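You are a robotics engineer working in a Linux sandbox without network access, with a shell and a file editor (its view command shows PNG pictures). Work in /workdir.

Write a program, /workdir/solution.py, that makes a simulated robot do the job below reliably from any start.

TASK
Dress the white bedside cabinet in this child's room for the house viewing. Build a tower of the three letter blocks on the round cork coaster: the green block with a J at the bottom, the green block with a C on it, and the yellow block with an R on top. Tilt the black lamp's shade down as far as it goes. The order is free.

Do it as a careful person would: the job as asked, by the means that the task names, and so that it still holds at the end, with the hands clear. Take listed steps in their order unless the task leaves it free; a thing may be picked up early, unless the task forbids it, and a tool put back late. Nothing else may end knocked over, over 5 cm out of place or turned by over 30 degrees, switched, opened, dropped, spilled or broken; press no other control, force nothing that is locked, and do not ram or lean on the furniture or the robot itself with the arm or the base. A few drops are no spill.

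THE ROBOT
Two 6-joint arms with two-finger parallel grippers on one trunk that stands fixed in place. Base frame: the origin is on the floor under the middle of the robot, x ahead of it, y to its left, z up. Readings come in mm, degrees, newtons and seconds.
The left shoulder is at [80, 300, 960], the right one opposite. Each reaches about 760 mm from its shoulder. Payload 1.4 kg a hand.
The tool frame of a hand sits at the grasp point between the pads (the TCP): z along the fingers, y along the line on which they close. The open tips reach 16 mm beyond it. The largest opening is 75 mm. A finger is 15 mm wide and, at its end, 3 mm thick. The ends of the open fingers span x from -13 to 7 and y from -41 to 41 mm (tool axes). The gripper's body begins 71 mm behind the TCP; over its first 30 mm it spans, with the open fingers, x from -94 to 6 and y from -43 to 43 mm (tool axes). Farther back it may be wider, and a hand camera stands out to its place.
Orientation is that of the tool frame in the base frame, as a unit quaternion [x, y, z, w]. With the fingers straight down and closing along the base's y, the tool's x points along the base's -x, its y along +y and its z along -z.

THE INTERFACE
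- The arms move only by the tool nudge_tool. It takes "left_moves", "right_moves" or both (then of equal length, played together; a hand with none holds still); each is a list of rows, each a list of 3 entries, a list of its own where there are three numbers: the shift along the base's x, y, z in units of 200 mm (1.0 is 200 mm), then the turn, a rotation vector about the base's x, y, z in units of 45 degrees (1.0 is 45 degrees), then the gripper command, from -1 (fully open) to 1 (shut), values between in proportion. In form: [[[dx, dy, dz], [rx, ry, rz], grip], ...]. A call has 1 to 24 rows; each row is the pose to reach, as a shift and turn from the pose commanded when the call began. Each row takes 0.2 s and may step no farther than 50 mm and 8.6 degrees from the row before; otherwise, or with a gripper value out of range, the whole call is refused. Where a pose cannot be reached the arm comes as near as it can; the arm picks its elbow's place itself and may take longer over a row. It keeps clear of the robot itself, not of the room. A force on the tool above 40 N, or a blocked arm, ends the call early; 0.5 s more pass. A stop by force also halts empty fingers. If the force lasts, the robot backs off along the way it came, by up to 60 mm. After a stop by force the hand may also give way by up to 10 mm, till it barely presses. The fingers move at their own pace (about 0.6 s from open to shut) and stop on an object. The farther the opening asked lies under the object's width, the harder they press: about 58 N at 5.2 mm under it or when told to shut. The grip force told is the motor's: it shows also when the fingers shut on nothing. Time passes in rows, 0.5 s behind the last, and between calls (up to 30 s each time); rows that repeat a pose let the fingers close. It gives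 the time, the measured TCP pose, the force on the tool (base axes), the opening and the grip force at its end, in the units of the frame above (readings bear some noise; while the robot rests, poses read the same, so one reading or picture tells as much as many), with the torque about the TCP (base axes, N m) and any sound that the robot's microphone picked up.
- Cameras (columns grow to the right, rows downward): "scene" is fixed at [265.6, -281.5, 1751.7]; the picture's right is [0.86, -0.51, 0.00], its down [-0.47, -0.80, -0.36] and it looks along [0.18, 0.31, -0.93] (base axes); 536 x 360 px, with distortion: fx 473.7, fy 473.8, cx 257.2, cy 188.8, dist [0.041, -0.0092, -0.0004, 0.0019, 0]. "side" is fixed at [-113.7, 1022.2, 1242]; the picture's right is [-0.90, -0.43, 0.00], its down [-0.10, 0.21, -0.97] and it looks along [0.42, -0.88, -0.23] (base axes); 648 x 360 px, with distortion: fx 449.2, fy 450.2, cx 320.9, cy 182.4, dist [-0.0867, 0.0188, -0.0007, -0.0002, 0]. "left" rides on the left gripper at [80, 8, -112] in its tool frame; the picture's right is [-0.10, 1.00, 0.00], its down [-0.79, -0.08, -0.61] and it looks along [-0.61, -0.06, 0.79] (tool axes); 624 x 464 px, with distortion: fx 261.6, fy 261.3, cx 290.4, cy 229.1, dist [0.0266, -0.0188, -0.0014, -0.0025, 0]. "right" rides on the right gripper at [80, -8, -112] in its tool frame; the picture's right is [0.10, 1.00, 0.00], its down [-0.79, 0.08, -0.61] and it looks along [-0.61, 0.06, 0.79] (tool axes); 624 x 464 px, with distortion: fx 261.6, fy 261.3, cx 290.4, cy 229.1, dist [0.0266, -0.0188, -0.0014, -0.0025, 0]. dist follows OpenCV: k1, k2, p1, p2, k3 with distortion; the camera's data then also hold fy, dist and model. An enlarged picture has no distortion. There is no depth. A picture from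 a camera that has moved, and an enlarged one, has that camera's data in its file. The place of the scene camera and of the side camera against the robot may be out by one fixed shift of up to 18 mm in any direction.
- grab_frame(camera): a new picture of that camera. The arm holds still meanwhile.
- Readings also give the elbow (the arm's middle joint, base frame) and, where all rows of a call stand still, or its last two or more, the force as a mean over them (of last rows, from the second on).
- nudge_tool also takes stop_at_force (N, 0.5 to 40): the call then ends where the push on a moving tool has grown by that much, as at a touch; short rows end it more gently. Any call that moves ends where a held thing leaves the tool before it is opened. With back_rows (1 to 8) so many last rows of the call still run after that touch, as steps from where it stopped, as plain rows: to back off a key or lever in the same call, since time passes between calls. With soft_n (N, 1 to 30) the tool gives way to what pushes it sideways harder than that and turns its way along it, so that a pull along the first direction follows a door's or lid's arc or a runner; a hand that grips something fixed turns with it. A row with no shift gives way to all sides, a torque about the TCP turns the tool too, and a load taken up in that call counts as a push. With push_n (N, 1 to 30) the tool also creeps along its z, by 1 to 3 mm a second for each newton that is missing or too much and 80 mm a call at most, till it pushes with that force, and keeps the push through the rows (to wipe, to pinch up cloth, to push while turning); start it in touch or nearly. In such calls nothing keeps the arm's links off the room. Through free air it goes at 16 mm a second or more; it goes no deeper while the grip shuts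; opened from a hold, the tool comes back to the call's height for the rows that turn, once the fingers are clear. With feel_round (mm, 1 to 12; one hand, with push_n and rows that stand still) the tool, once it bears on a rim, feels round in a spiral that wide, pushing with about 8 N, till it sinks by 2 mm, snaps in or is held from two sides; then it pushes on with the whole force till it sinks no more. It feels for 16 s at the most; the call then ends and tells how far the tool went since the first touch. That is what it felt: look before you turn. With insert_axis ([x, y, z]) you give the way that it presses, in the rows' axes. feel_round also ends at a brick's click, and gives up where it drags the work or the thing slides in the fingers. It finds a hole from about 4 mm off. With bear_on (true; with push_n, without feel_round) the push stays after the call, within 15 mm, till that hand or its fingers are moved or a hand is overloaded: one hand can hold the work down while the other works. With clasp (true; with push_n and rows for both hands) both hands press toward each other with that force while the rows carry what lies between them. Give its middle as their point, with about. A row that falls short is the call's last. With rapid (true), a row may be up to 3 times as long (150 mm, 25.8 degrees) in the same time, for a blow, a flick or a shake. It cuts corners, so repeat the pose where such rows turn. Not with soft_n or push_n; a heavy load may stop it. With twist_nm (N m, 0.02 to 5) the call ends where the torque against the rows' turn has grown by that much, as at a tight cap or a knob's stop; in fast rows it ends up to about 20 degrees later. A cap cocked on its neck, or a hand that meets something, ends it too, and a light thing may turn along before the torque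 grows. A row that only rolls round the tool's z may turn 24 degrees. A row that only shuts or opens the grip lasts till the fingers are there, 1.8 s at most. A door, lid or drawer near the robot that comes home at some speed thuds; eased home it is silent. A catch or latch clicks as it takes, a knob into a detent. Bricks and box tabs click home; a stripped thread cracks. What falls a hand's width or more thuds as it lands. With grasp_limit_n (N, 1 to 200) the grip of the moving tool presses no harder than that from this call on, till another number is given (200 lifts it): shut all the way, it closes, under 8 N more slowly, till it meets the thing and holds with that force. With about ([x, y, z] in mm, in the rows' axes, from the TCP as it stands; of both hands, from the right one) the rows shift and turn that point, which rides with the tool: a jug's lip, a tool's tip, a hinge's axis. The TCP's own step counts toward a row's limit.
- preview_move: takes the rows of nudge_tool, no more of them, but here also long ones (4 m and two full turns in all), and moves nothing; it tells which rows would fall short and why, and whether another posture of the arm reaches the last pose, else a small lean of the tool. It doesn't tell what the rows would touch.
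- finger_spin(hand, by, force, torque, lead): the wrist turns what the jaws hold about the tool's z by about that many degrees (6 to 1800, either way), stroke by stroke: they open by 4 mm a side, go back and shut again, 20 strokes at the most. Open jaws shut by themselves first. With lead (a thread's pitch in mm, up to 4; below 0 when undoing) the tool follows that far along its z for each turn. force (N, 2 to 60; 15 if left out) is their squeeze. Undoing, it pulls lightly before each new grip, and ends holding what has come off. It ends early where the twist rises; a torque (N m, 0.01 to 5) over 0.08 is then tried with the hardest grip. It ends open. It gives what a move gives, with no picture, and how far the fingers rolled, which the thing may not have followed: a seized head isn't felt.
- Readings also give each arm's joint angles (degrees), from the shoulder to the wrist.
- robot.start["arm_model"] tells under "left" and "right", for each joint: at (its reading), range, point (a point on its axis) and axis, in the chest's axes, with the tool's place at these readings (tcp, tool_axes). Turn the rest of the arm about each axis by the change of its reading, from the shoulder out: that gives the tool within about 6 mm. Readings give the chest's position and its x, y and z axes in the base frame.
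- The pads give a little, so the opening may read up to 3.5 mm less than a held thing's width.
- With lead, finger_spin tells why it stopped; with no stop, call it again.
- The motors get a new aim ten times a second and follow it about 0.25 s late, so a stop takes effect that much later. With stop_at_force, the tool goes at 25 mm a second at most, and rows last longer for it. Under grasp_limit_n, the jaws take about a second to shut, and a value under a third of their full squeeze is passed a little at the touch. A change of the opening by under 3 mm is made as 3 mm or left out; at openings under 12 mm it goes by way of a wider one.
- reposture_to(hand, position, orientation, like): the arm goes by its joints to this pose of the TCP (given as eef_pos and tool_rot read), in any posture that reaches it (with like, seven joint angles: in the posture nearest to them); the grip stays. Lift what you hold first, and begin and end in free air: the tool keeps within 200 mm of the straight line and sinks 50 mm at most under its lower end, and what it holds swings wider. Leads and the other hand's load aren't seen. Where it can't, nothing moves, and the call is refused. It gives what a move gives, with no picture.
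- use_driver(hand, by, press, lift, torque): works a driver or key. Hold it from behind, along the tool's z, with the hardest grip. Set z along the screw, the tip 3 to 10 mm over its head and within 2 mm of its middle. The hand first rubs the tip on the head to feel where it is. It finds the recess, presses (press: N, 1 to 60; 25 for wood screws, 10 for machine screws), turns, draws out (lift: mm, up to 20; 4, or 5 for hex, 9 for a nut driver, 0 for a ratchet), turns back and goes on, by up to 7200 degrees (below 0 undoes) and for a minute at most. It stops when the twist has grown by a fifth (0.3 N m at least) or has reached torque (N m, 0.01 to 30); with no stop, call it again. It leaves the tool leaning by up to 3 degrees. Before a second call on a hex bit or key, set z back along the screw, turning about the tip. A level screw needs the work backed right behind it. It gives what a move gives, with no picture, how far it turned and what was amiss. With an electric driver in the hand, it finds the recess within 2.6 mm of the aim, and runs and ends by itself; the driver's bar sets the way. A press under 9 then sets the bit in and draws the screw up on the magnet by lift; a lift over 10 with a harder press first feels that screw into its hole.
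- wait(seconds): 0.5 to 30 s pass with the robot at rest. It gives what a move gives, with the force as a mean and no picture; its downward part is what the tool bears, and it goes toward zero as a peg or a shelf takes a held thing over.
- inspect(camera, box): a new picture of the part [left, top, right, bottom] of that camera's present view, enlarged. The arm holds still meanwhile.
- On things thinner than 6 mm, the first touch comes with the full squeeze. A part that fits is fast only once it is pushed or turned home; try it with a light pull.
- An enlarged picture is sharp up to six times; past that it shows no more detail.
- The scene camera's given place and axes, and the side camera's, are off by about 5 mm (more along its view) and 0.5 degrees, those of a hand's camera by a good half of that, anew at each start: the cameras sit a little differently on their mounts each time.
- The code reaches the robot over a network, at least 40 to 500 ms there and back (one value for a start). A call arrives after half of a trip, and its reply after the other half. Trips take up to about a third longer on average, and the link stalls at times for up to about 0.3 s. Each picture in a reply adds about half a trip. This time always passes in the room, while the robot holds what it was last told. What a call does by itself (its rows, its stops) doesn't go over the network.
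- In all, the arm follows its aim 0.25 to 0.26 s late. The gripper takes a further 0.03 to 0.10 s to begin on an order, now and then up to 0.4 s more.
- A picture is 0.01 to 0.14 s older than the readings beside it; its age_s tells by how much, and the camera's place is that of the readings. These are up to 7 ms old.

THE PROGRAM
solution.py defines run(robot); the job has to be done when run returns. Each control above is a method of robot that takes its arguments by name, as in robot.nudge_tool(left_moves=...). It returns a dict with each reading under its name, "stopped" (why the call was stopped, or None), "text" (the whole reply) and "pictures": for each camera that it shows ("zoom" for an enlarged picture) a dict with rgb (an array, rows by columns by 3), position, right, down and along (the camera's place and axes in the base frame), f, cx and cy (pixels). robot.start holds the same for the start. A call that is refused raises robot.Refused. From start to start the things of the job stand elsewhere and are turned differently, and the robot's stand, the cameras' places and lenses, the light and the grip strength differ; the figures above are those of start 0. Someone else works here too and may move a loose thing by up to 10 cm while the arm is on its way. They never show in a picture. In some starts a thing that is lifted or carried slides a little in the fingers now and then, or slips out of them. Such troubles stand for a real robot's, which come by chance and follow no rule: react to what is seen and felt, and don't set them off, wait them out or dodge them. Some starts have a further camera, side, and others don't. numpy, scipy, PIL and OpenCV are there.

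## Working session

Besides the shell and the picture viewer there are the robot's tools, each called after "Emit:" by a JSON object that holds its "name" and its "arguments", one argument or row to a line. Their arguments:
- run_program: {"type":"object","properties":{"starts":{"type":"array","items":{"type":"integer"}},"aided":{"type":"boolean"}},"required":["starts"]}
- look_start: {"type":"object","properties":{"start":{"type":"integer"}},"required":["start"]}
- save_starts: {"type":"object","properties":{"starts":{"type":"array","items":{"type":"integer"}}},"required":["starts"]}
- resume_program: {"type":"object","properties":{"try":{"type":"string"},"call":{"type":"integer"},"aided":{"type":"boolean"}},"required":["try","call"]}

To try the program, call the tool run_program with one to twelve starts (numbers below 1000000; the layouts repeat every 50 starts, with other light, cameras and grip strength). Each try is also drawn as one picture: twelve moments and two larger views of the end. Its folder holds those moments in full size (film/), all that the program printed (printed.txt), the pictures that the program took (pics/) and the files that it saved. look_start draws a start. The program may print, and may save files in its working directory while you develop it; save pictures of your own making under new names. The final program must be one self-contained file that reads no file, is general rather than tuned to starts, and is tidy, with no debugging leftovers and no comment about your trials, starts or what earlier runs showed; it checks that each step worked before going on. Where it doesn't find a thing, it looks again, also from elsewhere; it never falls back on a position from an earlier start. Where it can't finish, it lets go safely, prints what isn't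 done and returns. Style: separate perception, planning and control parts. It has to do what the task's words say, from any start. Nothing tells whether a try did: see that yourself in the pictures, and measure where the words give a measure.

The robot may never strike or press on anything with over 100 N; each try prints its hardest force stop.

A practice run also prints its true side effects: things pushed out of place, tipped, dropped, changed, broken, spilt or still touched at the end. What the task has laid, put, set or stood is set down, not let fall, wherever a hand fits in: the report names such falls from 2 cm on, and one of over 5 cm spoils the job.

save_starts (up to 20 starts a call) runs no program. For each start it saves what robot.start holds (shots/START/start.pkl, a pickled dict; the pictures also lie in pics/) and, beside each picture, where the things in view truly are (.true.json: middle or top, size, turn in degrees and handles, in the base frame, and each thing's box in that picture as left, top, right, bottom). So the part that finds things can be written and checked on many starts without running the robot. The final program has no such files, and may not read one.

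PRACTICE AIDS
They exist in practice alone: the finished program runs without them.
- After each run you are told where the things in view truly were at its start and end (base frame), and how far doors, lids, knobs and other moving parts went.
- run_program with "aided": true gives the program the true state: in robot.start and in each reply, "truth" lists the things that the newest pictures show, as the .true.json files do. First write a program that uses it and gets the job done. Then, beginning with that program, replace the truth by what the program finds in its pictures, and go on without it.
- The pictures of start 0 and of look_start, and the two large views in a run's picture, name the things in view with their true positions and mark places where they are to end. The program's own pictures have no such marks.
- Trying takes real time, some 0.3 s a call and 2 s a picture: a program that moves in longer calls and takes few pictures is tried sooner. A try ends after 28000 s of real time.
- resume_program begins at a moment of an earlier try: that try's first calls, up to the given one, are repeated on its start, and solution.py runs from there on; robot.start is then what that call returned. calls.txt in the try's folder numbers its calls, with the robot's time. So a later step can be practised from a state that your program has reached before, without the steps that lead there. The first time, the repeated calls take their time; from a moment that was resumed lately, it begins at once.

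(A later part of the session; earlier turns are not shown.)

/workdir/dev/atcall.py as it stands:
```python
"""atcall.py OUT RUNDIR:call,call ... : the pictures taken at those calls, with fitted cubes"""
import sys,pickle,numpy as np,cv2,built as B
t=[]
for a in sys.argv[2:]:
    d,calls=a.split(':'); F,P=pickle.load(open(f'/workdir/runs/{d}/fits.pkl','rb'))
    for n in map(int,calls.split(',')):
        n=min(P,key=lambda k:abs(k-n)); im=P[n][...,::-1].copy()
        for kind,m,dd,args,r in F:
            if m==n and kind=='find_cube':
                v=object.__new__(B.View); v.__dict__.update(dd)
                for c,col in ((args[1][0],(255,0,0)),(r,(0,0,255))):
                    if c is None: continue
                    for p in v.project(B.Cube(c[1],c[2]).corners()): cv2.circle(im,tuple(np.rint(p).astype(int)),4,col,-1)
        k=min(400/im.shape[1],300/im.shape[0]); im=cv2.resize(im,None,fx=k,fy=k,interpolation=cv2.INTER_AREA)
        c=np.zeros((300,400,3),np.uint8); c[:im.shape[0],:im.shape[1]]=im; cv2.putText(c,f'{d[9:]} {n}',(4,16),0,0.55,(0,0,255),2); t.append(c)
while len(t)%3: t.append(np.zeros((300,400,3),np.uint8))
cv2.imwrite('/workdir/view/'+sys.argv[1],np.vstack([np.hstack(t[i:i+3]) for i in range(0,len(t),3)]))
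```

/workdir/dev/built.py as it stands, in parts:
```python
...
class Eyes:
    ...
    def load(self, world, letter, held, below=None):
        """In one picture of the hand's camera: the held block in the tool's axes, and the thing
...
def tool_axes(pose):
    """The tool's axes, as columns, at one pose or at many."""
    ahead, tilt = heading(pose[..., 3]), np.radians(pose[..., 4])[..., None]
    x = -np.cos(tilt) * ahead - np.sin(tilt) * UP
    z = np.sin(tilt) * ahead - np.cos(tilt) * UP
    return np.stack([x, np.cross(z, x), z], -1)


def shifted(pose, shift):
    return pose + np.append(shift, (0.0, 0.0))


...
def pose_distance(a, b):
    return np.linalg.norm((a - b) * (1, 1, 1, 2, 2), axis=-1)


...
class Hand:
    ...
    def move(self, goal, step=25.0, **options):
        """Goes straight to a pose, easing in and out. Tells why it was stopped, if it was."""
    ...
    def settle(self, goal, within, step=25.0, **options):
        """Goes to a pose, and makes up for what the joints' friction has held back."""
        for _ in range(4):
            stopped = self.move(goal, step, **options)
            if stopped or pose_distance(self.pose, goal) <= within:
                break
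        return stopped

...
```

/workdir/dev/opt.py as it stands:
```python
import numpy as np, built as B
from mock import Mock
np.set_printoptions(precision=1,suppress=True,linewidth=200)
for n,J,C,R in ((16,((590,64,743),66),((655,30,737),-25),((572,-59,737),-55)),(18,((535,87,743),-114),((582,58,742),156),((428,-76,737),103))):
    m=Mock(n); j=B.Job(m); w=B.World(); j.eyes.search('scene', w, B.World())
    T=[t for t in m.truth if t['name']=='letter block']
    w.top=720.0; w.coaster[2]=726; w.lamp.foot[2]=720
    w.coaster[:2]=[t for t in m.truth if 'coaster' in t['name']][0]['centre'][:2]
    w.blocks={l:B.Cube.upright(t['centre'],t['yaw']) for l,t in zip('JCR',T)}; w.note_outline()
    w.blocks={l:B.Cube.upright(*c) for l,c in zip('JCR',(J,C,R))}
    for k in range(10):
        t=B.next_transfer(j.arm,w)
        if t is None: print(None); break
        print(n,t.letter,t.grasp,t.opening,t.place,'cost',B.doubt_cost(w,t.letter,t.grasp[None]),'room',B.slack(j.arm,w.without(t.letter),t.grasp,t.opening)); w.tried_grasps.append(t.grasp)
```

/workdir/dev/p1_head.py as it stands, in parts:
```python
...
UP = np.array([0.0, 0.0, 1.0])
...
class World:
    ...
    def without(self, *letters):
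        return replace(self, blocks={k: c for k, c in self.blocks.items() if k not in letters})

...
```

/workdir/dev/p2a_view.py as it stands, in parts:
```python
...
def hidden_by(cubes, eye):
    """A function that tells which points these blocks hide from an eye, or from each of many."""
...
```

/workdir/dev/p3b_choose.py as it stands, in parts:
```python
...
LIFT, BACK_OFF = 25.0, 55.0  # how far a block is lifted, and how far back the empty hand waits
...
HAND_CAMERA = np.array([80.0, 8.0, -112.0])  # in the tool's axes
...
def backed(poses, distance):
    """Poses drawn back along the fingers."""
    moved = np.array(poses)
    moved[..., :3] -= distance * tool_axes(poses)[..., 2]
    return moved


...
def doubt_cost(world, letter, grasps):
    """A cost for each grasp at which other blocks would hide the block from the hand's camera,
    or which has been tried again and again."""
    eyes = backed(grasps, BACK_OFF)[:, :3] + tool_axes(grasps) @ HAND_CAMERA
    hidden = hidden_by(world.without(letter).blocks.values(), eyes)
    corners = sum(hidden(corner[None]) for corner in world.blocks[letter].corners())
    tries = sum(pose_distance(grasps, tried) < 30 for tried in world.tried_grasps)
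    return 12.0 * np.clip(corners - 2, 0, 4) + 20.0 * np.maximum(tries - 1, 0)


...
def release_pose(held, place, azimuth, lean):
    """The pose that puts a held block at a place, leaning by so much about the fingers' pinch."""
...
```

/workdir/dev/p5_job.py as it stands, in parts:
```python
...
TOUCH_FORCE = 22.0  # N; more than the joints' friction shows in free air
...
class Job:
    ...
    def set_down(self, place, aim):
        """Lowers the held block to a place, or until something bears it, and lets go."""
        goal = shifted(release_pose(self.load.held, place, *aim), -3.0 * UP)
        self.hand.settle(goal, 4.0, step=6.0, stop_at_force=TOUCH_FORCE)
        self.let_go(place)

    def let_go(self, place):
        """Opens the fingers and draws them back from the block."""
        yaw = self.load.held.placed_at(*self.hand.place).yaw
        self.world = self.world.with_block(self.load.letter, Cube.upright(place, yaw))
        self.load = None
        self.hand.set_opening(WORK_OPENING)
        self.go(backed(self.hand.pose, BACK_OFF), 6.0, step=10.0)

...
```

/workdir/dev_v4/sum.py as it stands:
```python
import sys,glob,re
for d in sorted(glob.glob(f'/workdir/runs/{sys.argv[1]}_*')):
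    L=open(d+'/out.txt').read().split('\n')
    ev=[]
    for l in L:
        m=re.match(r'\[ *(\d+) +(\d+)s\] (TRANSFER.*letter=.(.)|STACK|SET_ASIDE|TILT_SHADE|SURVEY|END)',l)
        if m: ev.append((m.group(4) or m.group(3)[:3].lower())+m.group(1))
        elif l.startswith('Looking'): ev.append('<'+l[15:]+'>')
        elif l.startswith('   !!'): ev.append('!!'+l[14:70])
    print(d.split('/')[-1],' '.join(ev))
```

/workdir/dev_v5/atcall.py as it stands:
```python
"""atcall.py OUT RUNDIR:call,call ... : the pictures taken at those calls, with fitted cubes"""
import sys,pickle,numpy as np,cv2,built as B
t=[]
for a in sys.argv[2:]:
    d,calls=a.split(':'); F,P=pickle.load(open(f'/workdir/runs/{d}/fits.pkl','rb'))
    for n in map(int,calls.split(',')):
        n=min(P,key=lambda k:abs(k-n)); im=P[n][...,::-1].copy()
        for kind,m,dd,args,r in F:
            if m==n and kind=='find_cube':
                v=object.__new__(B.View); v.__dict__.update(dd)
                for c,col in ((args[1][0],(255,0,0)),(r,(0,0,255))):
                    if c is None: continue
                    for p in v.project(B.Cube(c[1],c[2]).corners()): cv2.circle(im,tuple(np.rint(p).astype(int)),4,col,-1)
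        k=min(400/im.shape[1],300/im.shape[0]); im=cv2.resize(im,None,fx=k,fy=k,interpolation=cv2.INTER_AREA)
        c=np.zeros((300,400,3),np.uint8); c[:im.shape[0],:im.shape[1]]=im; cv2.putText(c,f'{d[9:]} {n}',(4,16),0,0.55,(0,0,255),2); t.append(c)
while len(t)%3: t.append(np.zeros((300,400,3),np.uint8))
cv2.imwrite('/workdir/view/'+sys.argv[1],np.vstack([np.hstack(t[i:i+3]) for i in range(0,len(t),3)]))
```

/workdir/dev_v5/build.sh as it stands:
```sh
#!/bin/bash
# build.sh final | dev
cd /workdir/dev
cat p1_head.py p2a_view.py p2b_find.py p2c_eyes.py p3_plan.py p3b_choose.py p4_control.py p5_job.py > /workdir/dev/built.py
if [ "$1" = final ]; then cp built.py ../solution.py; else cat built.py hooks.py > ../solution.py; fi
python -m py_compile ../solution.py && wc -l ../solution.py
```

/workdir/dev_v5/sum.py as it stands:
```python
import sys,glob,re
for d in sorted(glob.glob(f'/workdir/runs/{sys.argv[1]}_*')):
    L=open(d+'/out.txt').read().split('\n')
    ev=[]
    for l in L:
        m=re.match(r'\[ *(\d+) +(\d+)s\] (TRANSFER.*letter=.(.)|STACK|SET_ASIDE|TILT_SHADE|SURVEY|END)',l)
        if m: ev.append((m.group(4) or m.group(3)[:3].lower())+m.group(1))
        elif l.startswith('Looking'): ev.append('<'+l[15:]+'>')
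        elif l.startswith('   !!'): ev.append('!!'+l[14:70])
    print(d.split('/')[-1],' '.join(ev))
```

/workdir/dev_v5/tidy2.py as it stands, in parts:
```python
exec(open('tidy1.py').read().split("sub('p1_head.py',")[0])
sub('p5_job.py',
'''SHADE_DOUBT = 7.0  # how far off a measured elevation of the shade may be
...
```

```bash
cd /workdir/dev; python - <<'E'
def sub(f,a,b):
    s=open(f).read(); assert s.count(a)==1,(f,a,s.count(a))
    open(f,'w').write(s.replace(a,b))
sub('p5_job.py','''        goal = shifted(release_pose(self.load.held, place, *aim), -3.0 * UP)
        self.hand.settle(goal, 4.0, step=6.0, stop_at_force=TOUCH_FORCE)
        self.let_go(place)
''','''        goal = release_pose(self.load.held, place, *aim)
        for _ in range(4):
            borne = self.hand.move(shifted(goal, -2.0 * UP), step=6.0, stop_at_force=TOUCH_FORCE)
            if borne or (self.hand.pose - goal)[2] < 3.5:
                break
        self.let_go(place)
''')
E
cd /workdir; python dev/sum.py 036 | grep "316\|319" | cut -c1-700; grep "TRANSFER\|miss C\|miss R None" runs/036_start316/out.txt | cut -c1-150; N=$(grep "miss C None" runs/036_start316/out.txt | sed 's/^\[ *\([0-9]*\).*/\1/' | paste -sd,); M=$(grep "miss R None" runs/036_start319/out.txt | sed 's/^\[ *\([0-9]*\).*/\1/' | head -2| paste -sd,); python dev/atcall.py out.png 036_start316:$N 036_start319:$M
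```

```text
036_start316 sur1 J10 sta22 C49 C64 <harness: block lost.> sur89 C100 <C is not where it was.> sur106 C119 <C is not where it was.> sur125 C138 <C is not where it was.> sur142 C154 <C is not where it was.> sur163 C179 <C is not where it was.> sur186 C200 C205 <C is not where it was.> sur209 C220 <C is not where it was.> sur227 C241 C246 sta260 R278 sta304 til322 sur353 end362
036_start319 sur1 J10 sta27 C41 sta55 R68 <harness: block lost.> sur93 C111 sta124 <the next block cannot be reached.> sur136 R148 <R is not where it was.> sur152 R169 <R is not where it was.> sur173 R190 <R is not where it was.> sur195 <the next block cannot be reached.> sur209 <the next block cannot be reached.> sur220 til231 end265
[ 10     8s] TRANSFER Transfer(letter='J', grasp=array([515.4, 196.4, 758.8,  -3.5,  40. ]), opening=60.0, yaw=np.float64(-25.0), place=None)
[ 49    73s] TRANSFER Transfer(letter='C', grasp=array([680.2,  96.8, 762.8, -29.7,  58.5]), opening=60.0, yaw=np.float64(-25.099263071903774), place=
[ 54    81s]    miss C ([ 2.6  0.5 -0.9], [-0.4  0.2 -0.9])
[ 57    86s]    miss C ([ 0.4 -3.2 -0.3], [-0.1  0.1 -0.6])
[ 62    93s]    miss C ([ 4.5 -1.8 -0.6], [-0.1  0.  -0.6])
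[ 64    98s] TRANSFER Transfer(letter='C', grasp=array([679.3,  97.3, 768.8, -29.7,  61. ]), opening=60.0, yaw=np.float64(-25.099263071903774), place=
[ 68   103s]    miss C ([-2.6  3.7  0.8], [-0.4 -0.8  0.2])
[ 71   107s]    miss C ([ 0.3 -2.9 -0.4], [ 0.   0.2 -0.2])
[ 74   112s]    miss C ([ 2.3 -0.7 -0.4], [-0.2 -0.3 -0.8])
[100   148s] TRANSFER Transfer(letter='C', grasp=array([625.5,  21.2, 758.8, -18. ,  50. ]), opening=62.666666666666664, yaw=np.float64(-24.3014767500
[104   162s]    miss C ([ 2.9 -4.9 -1.3], [-1.3 -0.4  0.2])
[106   165s]    miss C None
[119   176s] TRANSFER Transfer(letter='C', grasp=array([625.6,  21.2, 758.8, -17.9,  50. ]), opening=62.666666666666664, yaw=np.float64(-24.3884731567
[123   190s]    miss C ([ 3.  -4.9 -1.2], [-0.9 -0.4  0.2])
[125   194s]    miss C None
[138   204s] TRANSFER Transfer(letter='C', grasp=array([626.4,  23.1, 758.8, -34. ,  50. ]), opening=62.666666666666664, yaw=np.float64(-24.4098738857
[142   219s]    miss C None
[154   228s] TRANSFER Transfer(letter='C', grasp=array([627.1,  23.9, 758.8, -41.9,  50. ]), opening=65.33333333333333, yaw=np.float64(-24.47871270473
[158   242s]    miss C ([ 4.1 -3.3 -1.6], [-0.6 -0.5  0.8])
[160   245s]    miss C ([ 2.7 -0.9 -0.2], [-0.9 -0.6  1.1])
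[163   250s]    miss C None
[179   267s] TRANSFER Transfer(letter='C', grasp=array([625.5,  21.3, 758.8, -18. ,  50. ]), opening=62.666666666666664, yaw=np.float64(-24.8561931956
[183   282s]    miss C ([ 5.4 -4.6 -1.5], [-0.5 -0.5  0.1])
[186   286s]    miss C None
[200   298s] TRANSFER Transfer(letter='C', grasp=array([627.8,  24.7, 758.8, -50. ,  50. ]), opening=68.0, yaw=np.float64(-24.743465560094236), place=
[204   313s]    miss C ([ 6.8 -3.2 -2. ], [-0.4 -0.2 -0.1])
[205   315s] TRANSFER Transfer(letter='C', grasp=array([626.4,  23.1, 758.8, -34. ,  50. ]), opening=62.666666666666664, yaw=np.float64(-24.7434655600
[209   321s]    miss C None
[220   328s] TRANSFER Transfer(letter='C', grasp=array([625.6,  21.2, 758.8, -17.9,  50. ]), opening=62.666666666666664, yaw=np.float64(-24.9492216787
[224   342s]    miss C ([ 4.9 -3.9 -1.6], [-0.2 -0.  -0.4])
[227   347s]    miss C None
[241   359s] TRANSFER Transfer(letter='C', grasp=array([627.8,  24.7, 758.8, -49.9,  50. ]), opening=68.0, yaw=np.float64(-24.96678967587545), place=N
[245   374s]    miss C ([ 6.4 -2.9 -1.6], [-0.5 -0.1 -0.4])
[246   376s] TRANSFER Transfer(letter='C', grasp=array([624.4,  19.2, 758.8,  -1.9,  55. ]), opening=68.0, yaw=np.float64(-24.96678967587545), place=N
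[249   381s]    miss C ([-1.  -1.9 -0.2], [-0.3  0.3 -0.4])
[252   386s]    miss C ([ 3.5  1.2 -0.8], [ 0.1 -0.3 -1.4])
[255   390s]    miss C ([ 0.9 -0.7 -0.7], [0.1 0.1 1. ])
[278   426s] TRANSFER Transfer(letter='R', grasp=array([545.3, -60.6, 758.8, -55. ,  55. ]), opening=60.0, yaw=np.float64(-27.541009981353493), place=
[309   471s]    miss C ([3.1 2.7 0.3], [0.3 0.2 0. ])
[314   478s]    miss C ([-0.5 -1.6 -0.2], [-0.1 -0.1  0. ])
[316   481s]    miss C ([ 0.5 -0.1 -0.1], [0.1 0.1 0. ])
[318   484s]    miss C ([-0.6 -1.3 -0.3], [ 0.1 -0.  -0.1])
```

View /workdir/view/out.png

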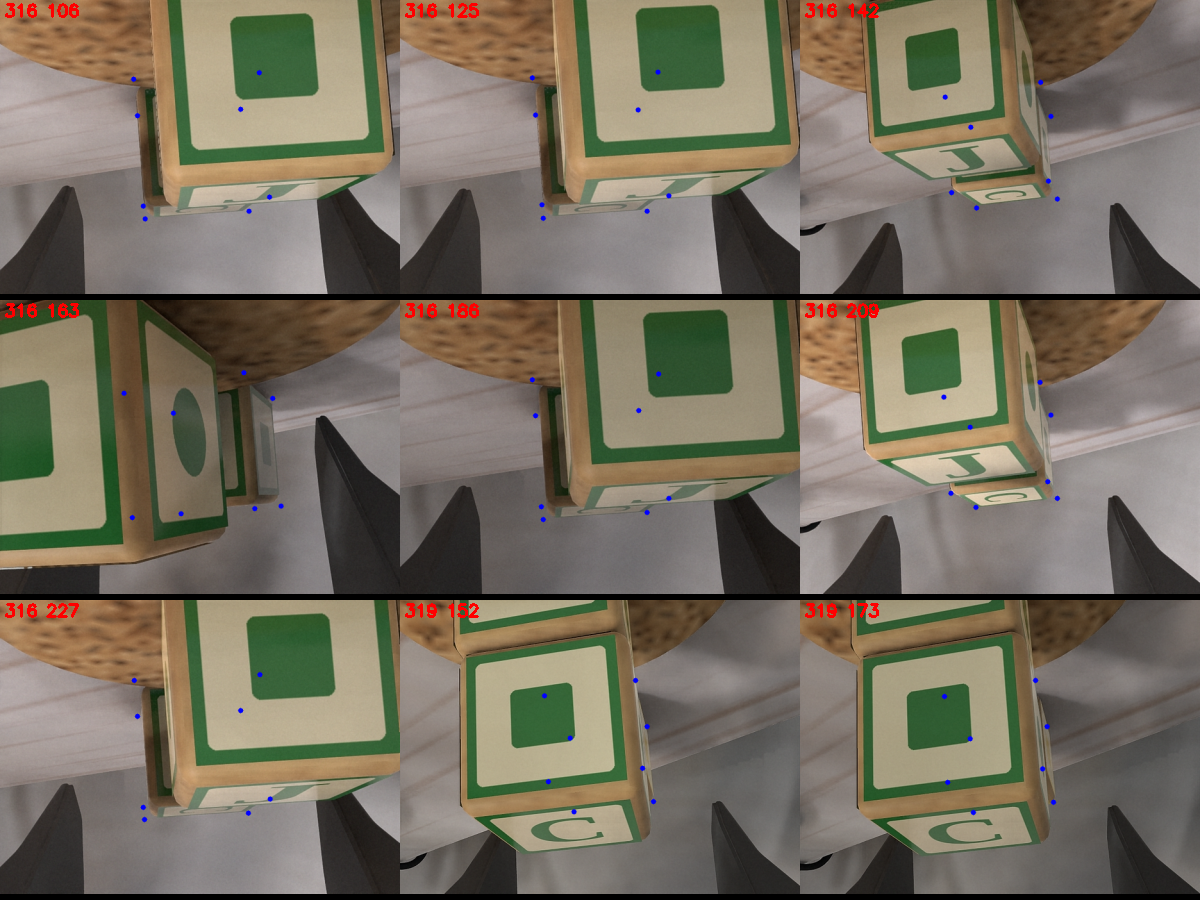

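```bash
cd /workdir/dev; python - <<'E'
def sub(f,a,b):
    s=open(f).read(); assert s.count(a)==1,(f,a,s.count(a))
    open(f,'w').write(s.replace(a,b))
sub('p3b_choose.py','''    eyes = backed(grasps, BACK_OFF)[:, :3] + tool_axes(grasps) @ HAND_CAMERA
    hidden = hidden_by(world.without(letter).blocks.values(), eyes)
    corners = sum(hidden(corner[None]) for corner in world.blocks[letter].corners())
    tries = sum(pose_distance(grasps, tried) < 30 for tried in world.tried_grasps)
    return 12.0 * np.clip(corners - 2, 0, 4) + 20.0 * np.maximum(tries - 1, 0)
''','''    cube, eyes = world.blocks[letter], grasps[:, :3] + tool_axes(grasps) @ HAND_CAMERA
    hidden = hidden_by(world.without(letter).blocks.values(), eyes)
    share = np.mean([hidden(point[None]) for point in (cube.corners() + cube.centre) / 2], axis=0)
    tries = sum(pose_distance(grasps, tried) < 30 for tried in world.tried_grasps)
    return 80.0 * np.maximum(share - 0.4, 0) + 20.0 * np.maximum(tries - 1, 0)
''')
E
./build.sh dev; python opt.py;  OMP_NUM_THREADS=1 python cmpplan.py | grep -v "J 0.00 | C 0.00 | R 0.00"
```

```text
1883 ../solution.py
16 C [649.9  34.4 745.  -41.   45. ] 65.33333333333333 None cost [8.] room [8.3]
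16 C [649.9  34.4 745.  -41.   45. ] 65.33333333333333 None cost [8.] room [8.3]
16 C [647.6  31.2 745.   -9.   50. ] 65.33333333333333 None cost [8.] room [3.4]
16 C [647.6  31.2 745.   -9.   50. ] 65.33333333333333 None cost [8.] room [3.4]
16 C [649.9  34.4 745.  -41.   45. ] 65.33333333333333 None cost [28.] room [8.3]
16 C [637.6  45.1 755.  -41.   61. ] 65.33333333333333 None cost [8.] room [1.1]
16 C [637.6  45.1 755.  -41.   61. ] 65.33333333333333 None cost [8.] room [1.1]
16 C [648.2  33.2 745.  -25.   50. ] 60.0 None cost [48.] room [14.3]
16 C [648.2  33.2 745.  -25.   50. ] 60.0 None cost [48.] room [14.3]
16 C [651.1  36.4 745.  -59.   50. ] 71.33333333333333 None cost [0.] room [-1.3]
18 C [577.5  60.8 750.  -32.   35. ] 62.666666666666664 None cost [8.] room [17.5]
18 C [577.5  60.8 750.  -32.   35. ] 62.666666666666664 None cost [8.] room [17.5]
18 C [578.5  61.9 750.  -48.   35. ] 68.0 None cost [0.] room [9.3]
18 C [578.5  61.9 750.  -48.   35. ] 68.0 None cost [0.] room [9.3]
18 C [577.5  60.8 750.  -32.   35. ] 62.666666666666664 None cost [28.] room [17.5]
18 C [578.5  61.9 750.  -48.   35. ] 68.0 None cost [20.] room [9.3]
18 C [578.   64.4 750.  -58.   50. ] 71.33333333333333 None cost [0.] room [-0.6]
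18 C [578.   64.4 750.  -58.   50. ] 71.33333333333333 None cost [0.] room [-0.6]
18 C [575.1  61.1 750.  -24.   50. ] 60.0 None cost [48.] room [4.6]
18 C [575.1  61.1 750.  -24.   50. ] 60.0 None cost [48.] room [4.6]
```

```bash
cd /workdir/dev; grep -h MODE ../runs/033_*/out.txt ../runs/034_*/out.txt; python mkharness.py '{"316":["lose","C",70,330,-6,30],"320":["lose","C",75,330,-6,0],"321":["lose","R",80,300,-6,45],"323":["lose","C",80,0,-6,20],"312":["lose","C",47,0,0,0],"313":["lose","R",54,270,0,0],"305":["coaster","J",25,15],"327":["lose","J",24,120,0,20],"328":["lose","C",14,90,34,10],"329":["lose","C",95,330,-6,15]}'; python -m py_compile ../solution.py
```

```text
MODE ['lose', 'J', 30, 120, 0, 20]
MODE ['lose', 'C', 12, 90, 34, 20]
MODE ['lose', 'R', 46, 90, 0, 0]
MODE ['lose', 'C', 56, 150, 0, 0]
MODE ['lose', 'R', 13, 0, 68, 30]
MODE ['coaster', 'J', -50, 50]
MODE ['lamp', -30, 50]
MODE ['blind', 'coaster', 'R']
MODE ['lose', 'J', 54, 90, 0, 0]
MODE ['blind', 'J', 'C']
MODE ['lose', 'R', 46, 90, 0, 0]
MODE ['lose', 'C', 56, 150, 0, 0]
MODE ['lose', 'J', 54, 90, 0, 0]
MODE ['lose', 'R', 58, 180, 0, 20]
MODE ['lose', 'C', 62, 60, 0, 40]
MODE ['lose', 'C', 47, 0, 0, 0]
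MODE ['lose', 'R', 54, 270, 0, 0]
MODE ['lose', 'J', 58, 200, 0, 30]
```

Emit:
{"name": "run_program", "arguments": {
  "starts": [316,320,321,323,312,313,305,327,328,329],
  "aided": true
}}

```text
start 316: the program ran to its end; ended at 332 s after 214 calls; force stops 0; side effects: none; picture: runs/037_start316/film.png
truly, at the start (base frame, mm): letter block middle [543.0, 207.0, 737.0], turned 87.0 degrees; coaster top [590.0, 65.0, 726.0], turned 27.0 degrees; letter block middle [723.0, 96.0, 737.0], turned -30.0 degrees; letter block middle [572.0, -59.0, 737.0], turned -55.0 degrees; lamp shade middle [597.0, -100.0, 1045.0], turned to 33.0 degrees (shut -30.0, open 35.0); desk lamp middle [610.0, -195.0, 871.0], turned -82.0 degrees; lamp switch middle [609.0, -191.0, 1037.0], turned to 90.0 degrees (shut 0.0, open 90.0); coaster middle [590.0, 65.0, 723.0], turned 27.0 degrees
truly, at the end (base frame, mm): letter block middle [583.0, 66.0, 743.0], turned 66.0 degrees; coaster top [590.0, 65.0, 726.0], turned 27.0 degrees; letter block middle [584.0, 65.0, 777.0], turned -25.0 degrees; letter block middle [584.0, 65.0, 811.0], turned -25.0 degrees; lamp shade middle [597.0, -103.0, 984.0], turned to -30.0 degrees (shut -30.0, open 35.0); coaster middle [590.0, 65.0, 723.0], turned 27.0 degrees; desk lamp middle [610.0, -195.0, 871.0], turned -82.0 degrees; lamp switch middle [604.0, -151.0, 1063.0], turned to 90.0 degrees (shut 0.0, open 90.0)
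truly, parts that move: lamp shade turns from -30 (shut) to 35 (open) degrees: 33 at the start, -30 to 33 on the way, -30 at the end; lamp switch turns from 0 (shut) to 90 (open) degrees: 90 at the start, 90 to 90 on the way, 90 at the end; cabinet left door turns from 0 (shut) to 105 (open) degrees: 0 at the start, 0 to 0 on the way, 0 at the end; tide pools book cover turns from 0 (shut) to 180 (open) degrees: -0 at the start, -0 to -0 on the way, -0 at the end; cabinet right door turns from 0 (shut) to 105 (open) degrees: 0 at the start, 0 to 0 on the way, 0 at the end
MODE ['lose', 'C', 70, 330, -6, 30]
Looking again: harness: block lost.
The tower stands and the shade is down.

start 320: the program ran to its end; ended at 316 s after 211 calls; force stops 0; side effects: none; picture: runs/037_start320/film.png
truly, at the start (base frame, mm): letter block middle [545.0, 192.0, 737.0], turned -37.0 degrees; coaster top [599.0, -3.0, 726.0], turned 137.0 degrees; letter block middle [621.0, 156.0, 737.0], turned 91.0 degrees; letter block middle [449.0, -69.0, 737.0], turned -25.0 degrees; lamp shade middle [597.0, -100.0, 1045.0], turned to 33.0 degrees (shut -30.0, open 35.0); desk lamp middle [610.0, -195.0, 871.0], turned -82.0 degrees; lamp switch middle [609.0, -191.0, 1037.0], turned to 90.0 degrees (shut 0.0, open 90.0); coaster middle [599.0, -3.0, 723.0], turned 137.0 degrees
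truly, at the end (base frame, mm): letter block middle [585.0, 3.0, 743.0], turned -40.0 degrees; coaster top [593.0, -1.0, 726.0], turned 136.0 degrees; letter block middle [586.0, 3.0, 777.0], turned 50.0 degrees; letter block middle [586.0, 1.0, 811.0], turned -41.0 degrees; lamp shade middle [597.0, -102.0, 984.0], turned to -29.9 degrees (shut -30.0, open 35.0); desk lamp middle [610.0, -195.0, 871.0], turned -82.0 degrees; lamp switch middle [604.0, -152.0, 1063.0], turned to 90.0 degrees (shut 0.0, open 90.0); coaster middle [593.0, -1.0, 723.0], turned 136.0 degrees
truly, parts that move: lamp shade turns from -30 (shut) to 35 (open) degrees: 33 at the start, -30 to 33 on the way, -29.9 at the end; lamp switch turns from 0 (shut) to 90 (open) degrees: 90 at the start, 90 to 90 on the way, 90 at the end; cabinet left door turns from 0 (shut) to 105 (open) degrees: 0 at the start, 0 to 0 on the way, 0 at the end; tide pools book cover turns from 0 (shut) to 180 (open) degrees: -0 at the start, -0 to -0 on the way, -0 at the end; cabinet right door turns from 0 (shut) to 105 (open) degrees: 0 at the start, 0 to 0 on the way, 0 at the end
MODE ['lose', 'C', 75, 330, -6, 0]
Looking again: C is not where it was.
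Looking again: harness: block lost.
The tower stands and the shade is down.

start 321: the program ran to its end; ended at 340 s after 235 calls; force stops 0; side effects: block tipped; picture: runs/037_start321/film.png
truly, at the start (base frame, mm): letter block middle [495.0, 189.0, 737.0], turned -50.0 degrees; coaster top [530.0, 22.0, 726.0], turned -175.0 degrees; letter block middle [662.0, 141.0, 737.0], turned -172.0 degrees; letter block middle [390.0, -12.0, 737.0], turned 153.0 degrees; lamp shade middle [547.0, -100.0, 1045.0], turned to 33.0 degrees (shut -30.0, open 35.0); desk lamp middle [560.0, -195.0, 871.0], turned -82.0 degrees; lamp switch middle [559.0, -191.0, 1037.0], turned to 90.0 degrees (shut 0.0, open 90.0); coaster middle [530.0, 22.0, 723.0], turned -175.0 degrees
truly, at the end (base frame, mm): letter block middle [527.0, 39.0, 743.0], turned -35.0 degrees; coaster top [527.0, 40.0, 726.0], turned -179.0 degrees; letter block middle [526.0, 40.0, 777.0], turned -149.0 degrees; letter block middle [529.0, 40.0, 811.0], turned 55.0 degrees; lamp shade middle [550.0, -103.0, 984.0], turned to -30.0 degrees (shut -30.0, open 35.0); desk lamp middle [562.0, -195.0, 871.0], turned -83.0 degrees; lamp switch middle [556.0, -152.0, 1063.0], turned to 90.0 degrees (shut 0.0, open 90.0); coaster middle [527.0, 40.0, 723.0], turned -179.0 degrees
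truly, parts that move: lamp shade turns from -30 (shut) to 35 (open) degrees: 33 at the start, -30 to 33 on the way, -30 at the end; lamp switch turns from 0 (shut) to 90 (open) degrees: 90 at the start, 90 to 90 on the way, 90 at the end; cabinet left door turns from 0 (shut) to 105 (open) degrees: 0 at the start, 0 to 0 on the way, 0 at the end; tide pools book cover turns from 0 (shut) to 180 (open) degrees: -0 at the start, -0 to -0 on the way, -0 at the end; cabinet right door turns from 0 (shut) to 105 (open) degrees: 0 at the start, 0 to 0 on the way, 0 at the end
MODE ['lose', 'R', 80, 300, -6, 45]
Looking again: harness: block lost.
The tower stands and the shade is down.

start 323: the program ran to its end; ended at 326 s after 239 calls; force stops 0; side effects: none; picture: runs/037_start323/film.png
truly, at the start (base frame, mm): letter block middle [518.0, 133.0, 737.0], turned -89.0 degrees; coaster top [562.0, 26.0, 726.0], turned -43.0 degrees; letter block middle [651.0, 156.0, 737.0], turned 19.0 degrees; letter block middle [409.0, -56.0, 737.0], turned -163.0 degrees; lamp shade middle [547.0, -50.0, 1045.0], turned to 33.0 degrees (shut -30.0, open 35.0); desk lamp middle [560.0, -145.0, 871.0], turned -82.0 degrees; lamp switch middle [559.0, -141.0, 1037.0], turned to 90.0 degrees (shut 0.0, open 90.0); coaster middle [562.0, 26.0, 723.0], turned -43.0 degrees
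truly, at the end (base frame, mm): letter block middle [562.0, 27.0, 743.0], turned -151.0 degrees; coaster top [562.0, 27.0, 726.0], turned -43.0 degrees; letter block middle [562.0, 26.0, 777.0], turned -66.0 degrees; letter block middle [562.0, 25.0, 811.0], turned -155.0 degrees; lamp shade middle [549.0, -53.0, 984.0], turned to -30.0 degrees (shut -30.0, open 35.0); desk lamp middle [561.0, -145.0, 871.0], turned -82.0 degrees; lamp switch middle [555.0, -102.0, 1063.0], turned to 90.0 degrees (shut 0.0, open 90.0); coaster middle [562.0, 27.0, 723.0], turned -43.0 degrees
truly, parts that move: lamp shade turns from -30 (shut) to 35 (open) degrees: 33 at the start, -30 to 33 on the way, -30 at the end; lamp switch turns from 0 (shut) to 90 (open) degrees: 90 at the start, 90 to 90 on the way, 90 at the end; cabinet left door turns from 0 (shut) to 105 (open) degrees: 0 at the start, 0 to 0 on the way, 0 at the end; cabinet right door turns from 0 (shut) to 105 (open) degrees: 0 at the start, 0 to 0 on the way, 0 at the end; tide pools book cover turns from 0 (shut) to 180 (open) degrees: -0 at the start, -0 to -0 on the way, -0 at the end
MODE ['lose', 'C', 80, 0, -6, 20]
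Looking again: harness: block lost.
The tower stands and the shade is down.

start 312: the program ran to its end; ended at 276 s after 221 calls; force stops 0; side effects: none; picture: runs/037_start312/film.png
truly, at the start (base frame, mm): letter block middle [612.0, 183.0, 737.0], turned -106.0 degrees; coaster top [620.0, 31.0, 726.0], turned 99.0 degrees; letter block middle [710.0, 132.0, 737.0], turned -150.0 degrees; letter block middle [463.0, -60.0, 737.0], turned 170.0 degrees; lamp shade middle [597.0, -100.0, 1045.0], turned to 33.0 degrees (shut -30.0, open 35.0); desk lamp middle [610.0, -195.0, 871.0], turned -82.0 degrees; lamp switch middle [609.0, -191.0, 1037.0], turned to 90.0 degrees (shut 0.0, open 90.0); coaster middle [620.0, 31.0, 723.0], turned 99.0 degrees
truly, at the end (base frame, mm): letter block middle [622.0, 28.0, 743.0], turned -119.0 degrees; coaster top [622.0, 28.0, 726.0], turned 95.0 degrees; letter block middle [621.0, 26.0, 777.0], turned 153.0 degrees; letter block middle [621.0, 26.0, 811.0], turned 153.0 degrees; lamp shade middle [597.0, -102.0, 984.0], turned to -30.0 degrees (shut -30.0, open 35.0); desk lamp middle [610.0, -195.0, 871.0], turned -82.0 degrees; lamp switch middle [604.0, -151.0, 1063.0], turned to 90.0 degrees (shut 0.0, open 90.0); coaster middle [622.0, 28.0, 723.0], turned 95.0 degrees
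truly, parts that move: lamp shade turns from -30 (shut) to 35 (open) degrees: 33 at the start, -30 to 33 on the way, -30 at the end; lamp switch turns from 0 (shut) to 90 (open) degrees: 90 at the start, 90 to 90 on the way, 90 at the end; cabinet left door turns from 0 (shut) to 105 (open) degrees: 0 at the start, 0 to 0 on the way, 0 at the end; cabinet right door turns from 0 (shut) to 105 (open) degrees: 0 at the start, 0 to 0 on the way, 0 at the end; tide pools book cover turns from 0 (shut) to 180 (open) degrees: -0 at the start, -0 to -0 on the way, -0 at the end
MODE ['lose', 'C', 47, 0, 0, 0]
Looking again: J is not where it was.
Looking again: harness: block lost.
The tower stands and the shade is down.

start 313: the program ran to its end; ended at 586 s after 905 calls; force stops 0; side effects: none; picture: runs/037_start313/film.png
truly, at the start (base frame, mm): letter block middle [553.0, 197.0, 737.0], turned 114.0 degrees; coaster top [487.0, 60.0, 726.0], turned 67.0 degrees; letter block middle [708.0, 94.0, 737.0], turned 10.0 degrees; letter block middle [449.0, -89.0, 737.0], turned -99.0 degrees; lamp shade middle [597.0, -100.0, 1045.0], turned to 33.0 degrees (shut -30.0, open 35.0); desk lamp middle [610.0, -195.0, 871.0], turned -82.0 degrees; lamp switch middle [609.0, -191.0, 1037.0], turned to 90.0 degrees (shut 0.0, open 90.0); coaster middle [487.0, 60.0, 723.0], turned 67.0 degrees
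truly, at the end (base frame, mm): letter block middle [484.0, 59.0, 743.0], turned 68.0 degrees; coaster top [487.0, 60.0, 726.0], turned 67.0 degrees; letter block middle [479.0, 67.0, 777.0], turned -17.0 degrees; letter block middle [520.0, 6.0, 740.0], turned -146.0 degrees; lamp shade middle [597.0, -100.0, 1045.0], turned to 33.0 degrees (shut -30.0, open 35.0); lamp switch middle [609.0, -191.0, 1037.0], turned to 90.0 degrees (shut 0.0, open 90.0); coaster middle [487.0, 60.0, 723.0], turned 67.0 degrees; desk lamp middle [610.0, -195.0, 871.0], turned -82.0 degrees
truly, parts that move: lamp shade turns from -30 (shut) to 35 (open) degrees: 33 at the start, 33 to 33 on the way, 33 at the end; lamp switch turns from 0 (shut) to 90 (open) degrees: 90 at the start, 90 to 90 on the way, 90 at the end; cabinet left door turns from 0 (shut) to 105 (open) degrees: 0 at the start, 0 to 0 on the way, 0 at the end; cabinet right door turns from 0 (shut) to 105 (open) degrees: 0 at the start, 0 to 0 on the way, 0 at the end
ing again: not found: block R.
Looking again: not found: block R.
Looking again: not found: block R.
Looking again: not found: block R.
Looking again: not found: block R.
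Looking again: not found: block R.
Looking again: not found: block R.
Looking again: not found: block R.
Looking again: not found: block R.
Looking again: not found: block R.
Looking again: not found: block R.
Looking again: not found: block R.
Looking again: not found: block R.
Looking again: not found: block R.
Looking again: not found: block R.
Looking again: not found: block R.
Looking again: not found: block R.
Looking again: not found: block R.
Not done: block R is not in the tower; the shade is not all the way down.

start 305: the program ran to its end; ended at 245 s after 210 calls; force stops 0; side effects: none; picture: runs/037_start305/film.png
truly, at the start (base frame, mm): letter block middle [411.0, 184.0, 737.0], turned -129.0 degrees; coaster top [436.0, 44.0, 726.0], turned 63.0 degrees; letter block middle [618.0, 173.0, 737.0], turned -131.0 degrees; letter block middle [415.0, -67.0, 737.0], turned -99.0 degrees; lamp shade middle [547.0, -100.0, 1045.0], turned to 33.0 degrees (shut -30.0, open 35.0); desk lamp middle [560.0, -195.0, 871.0], turned -82.0 degrees; lamp switch middle [559.0, -191.0, 1037.0], turned to 90.0 degrees (shut 0.0, open 90.0); coaster middle [436.0, 44.0, 723.0], turned 63.0 degrees
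truly, at the end (base frame, mm): letter block middle [436.0, 43.0, 743.0], turned -35.0 degrees; coaster top [436.0, 44.0, 726.0], turned 63.0 degrees; letter block middle [437.0, 42.0, 777.0], turned -125.0 degrees; letter block middle [439.0, 43.0, 811.0], turned -124.0 degrees; lamp shade middle [549.0, -102.0, 984.0], turned to -30.0 degrees (shut -30.0, open 35.0); coaster middle [436.0, 44.0, 723.0], turned 63.0 degrees; desk lamp middle [561.0, -195.0, 871.0], turned -82.0 degrees; lamp switch middle [555.0, -151.0, 1063.0], turned to 90.0 degrees (shut 0.0, open 90.0)
truly, parts that move: lamp shade turns from -30 (shut) to 35 (open) degrees: 33 at the start, -30 to 33 on the way, -30 at the end; lamp switch turns from 0 (shut) to 90 (open) degrees: 90 at the start, 90 to 90 on the way, 90 at the end; cabinet left door turns from 0 (shut) to 105 (open) degrees: 0 at the start, 0 to 0 on the way, 0 at the end; tide pools book cover turns from 0 (shut) to 180 (open) degrees: -0 at the start, -0 to -0 on the way, -0 at the end; cabinet right door turns from 0 (shut) to 105 (open) degrees: 0 at the start, 0 to 0 on the way, 0 at the end
MODE ['coaster', 'J', 25, 15]
Looking again: J is not where it was.
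Looking again: coaster is not where it was.
The tower stands and the shade is down.

start 327: the program ran to its end; ended at 266 s after 175 calls; force stops 0; side effects: none; picture: runs/037_start327/film.png
truly, at the start (base frame, mm): letter block middle [541.0, 150.0, 737.0], turned 72.0 degrees; coaster top [598.0, -7.0, 726.0], turned 112.0 degrees; letter block middle [660.0, 136.0, 737.0], turned -47.0 degrees; letter block middle [495.0, -73.0, 737.0], turned 24.0 degrees; lamp shade middle [597.0, -100.0, 1045.0], turned to 33.0 degrees (shut -30.0, open 35.0); desk lamp middle [610.0, -195.0, 871.0], turned -82.0 degrees; lamp switch middle [609.0, -191.0, 1037.0], turned to 90.0 degrees (shut 0.0, open 90.0); coaster middle [598.0, -7.0, 723.0], turned 112.0 degrees
truly, at the end (base frame, mm): letter block middle [598.0, -7.0, 743.0], turned 55.0 degrees; coaster top [598.0, -7.0, 726.0], turned 112.0 degrees; letter block middle [596.0, -7.0, 777.0], turned -35.0 degrees; letter block middle [596.0, -7.0, 811.0], turned 56.0 degrees; lamp shade middle [597.0, -102.0, 984.0], turned to -30.0 degrees (shut -30.0, open 35.0); desk lamp middle [610.0, -195.0, 871.0], turned -82.0 degrees; lamp switch middle [604.0, -151.0, 1063.0], turned to 90.0 degrees (shut 0.0, open 90.0); coaster middle [598.0, -7.0, 723.0], turned 112.0 degrees
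truly, parts that move: lamp shade turns from -30 (shut) to 35 (open) degrees: 33 at the start, -30 to 33 on the way, -30 at the end; lamp switch turns from 0 (shut) to 90 (open) degrees: 90 at the start, 90 to 90 on the way, 90 at the end; cabinet left door turns from 0 (shut) to 105 (open) degrees: 0 at the start, 0 to 0 on the way, 0 at the end; tide pools book cover turns from 0 (shut) to 180 (open) degrees: -0 at the start, -0 to -0 on the way, -0 at the end; cabinet right door turns from 0 (shut) to 105 (open) degrees: 0 at the start, 0 to 0 on the way, 0 at the end
MODE ['lose', 'J', 24, 120, 0, 20]
Looking again: harness: block lost.
The tower stands and the shade is down.

start 328: the program ran to its end; ended at 266 s after 212 calls; force stops 0; side effects: none; picture: runs/037_start328/film.png
truly, at the start (base frame, mm): letter block middle [448.0, 114.0, 737.0], turned 37.0 degrees; coaster top [633.0, 0.0, 726.0], turned 179.0 degrees; letter block middle [672.0, 148.0, 737.0], turned -19.0 degrees; letter block middle [484.0, -123.0, 737.0], turned 127.0 degrees; lamp shade middle [597.0, -150.0, 1045.0], turned to 33.0 degrees (shut -30.0, open 35.0); desk lamp middle [610.0, -245.0, 871.0], turned -82.0 degrees; lamp switch middle [609.0, -241.0, 1037.0], turned to 90.0 degrees (shut 0.0, open 90.0); coaster middle [633.0, 0.0, 723.0], turned 179.0 degrees
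truly, at the end (base frame, mm): letter block middle [634.0, 2.0, 743.0], turned 60.0 degrees; coaster top [633.0, 0.0, 726.0], turned 179.0 degrees; letter block middle [635.0, 1.0, 777.0], turned -30.0 degrees; letter block middle [636.0, 0.0, 811.0], turned 150.0 degrees; lamp shade middle [597.0, -152.0, 984.0], turned to -30.0 degrees (shut -30.0, open 35.0); lamp switch middle [604.0, -201.0, 1063.0], turned to 90.0 degrees (shut 0.0, open 90.0); desk lamp middle [610.0, -245.0, 871.0], turned -82.0 degrees
truly, parts that move: lamp shade turns from -30 (shut) to 35 (open) degrees: 33 at the start, -30 to 33 on the way, -30 at the end; lamp switch turns from 0 (shut) to 90 (open) degrees: 90 at the start, 90 to 90 on the way, 90 at the end; cabinet left door turns from 0 (shut) to 105 (open) degrees: 0 at the start, 0 to 0 on the way, 0 at the end; tide pools book cover turns from 0 (shut) to 180 (open) degrees: -0 at the start, -0 to -0 on the way, -0 at the end; cabinet right door turns from 0 (shut) to 105 (open) degrees: 0 at the start, 0 to 0 on the way, 0 at the end
MODE ['lose', 'C', 14, 90, 34, 10]
Looking again: J is not where it was.
Looking again: harness: block lost.
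The tower stands and the shade is down.

start 329: the program ran to its end; ended at 277 s after 197 calls; force stops 0; side effects: none; picture: runs/037_start329/film.png
truly, at the start (base frame, mm): letter block middle [485.0, 206.0, 737.0], turned -171.0 degrees; coaster top [571.0, 23.0, 726.0], turned 46.0 degrees; letter block middle [619.0, 214.0, 737.0], turned 153.0 degrees; letter block middle [464.0, -36.0, 737.0], turned -32.0 degrees; lamp shade middle [547.0, -100.0, 1045.0], turned to 33.0 degrees (shut -30.0, open 35.0); desk lamp middle [560.0, -195.0, 871.0], turned -82.0 degrees; lamp switch middle [559.0, -191.0, 1037.0], turned to 90.0 degrees (shut 0.0, open 90.0); coaster middle [571.0, 23.0, 723.0], turned 46.0 degrees
truly, at the end (base frame, mm): letter block middle [569.0, 22.0, 743.0], turned 146.0 degrees; coaster top [571.0, 23.0, 726.0], turned 46.0 degrees; letter block middle [569.0, 20.0, 777.0], turned 146.0 degrees; letter block middle [570.0, 20.0, 811.0], turned -32.0 degrees; lamp shade middle [547.0, -102.0, 984.0], turned to -30.0 degrees (shut -30.0, open 35.0); desk lamp middle [560.0, -195.0, 871.0], turned -82.0 degrees; lamp switch middle [554.0, -151.0, 1063.0], turned to 90.0 degrees (shut 0.0, open 90.0); coaster middle [571.0, 23.0, 723.0], turned 46.0 degrees
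truly, parts that move: lamp shade turns from -30 (shut) to 35 (open) degrees: 33 at the start, -30 to 33 on the way, -30 at the end; lamp switch turns from 0 (shut) to 90 (open) degrees: 90 at the start, 90 to 90 on the way, 90 at the end; cabinet left door turns from 0 (shut) to 105 (open) degrees: 0 at the start, 0 to 0 on the way, 0 at the end; cabinet right door turns from 0 (shut) to 105 (open) degrees: 0 at the start, 0 to 0 on the way, 0 at the end
MODE ['lose', 'C', 95, 330, -6, 15]
Looking again: J is not where it was.
Looking again: harness: block lost.
The tower stands and the shade is down.
```

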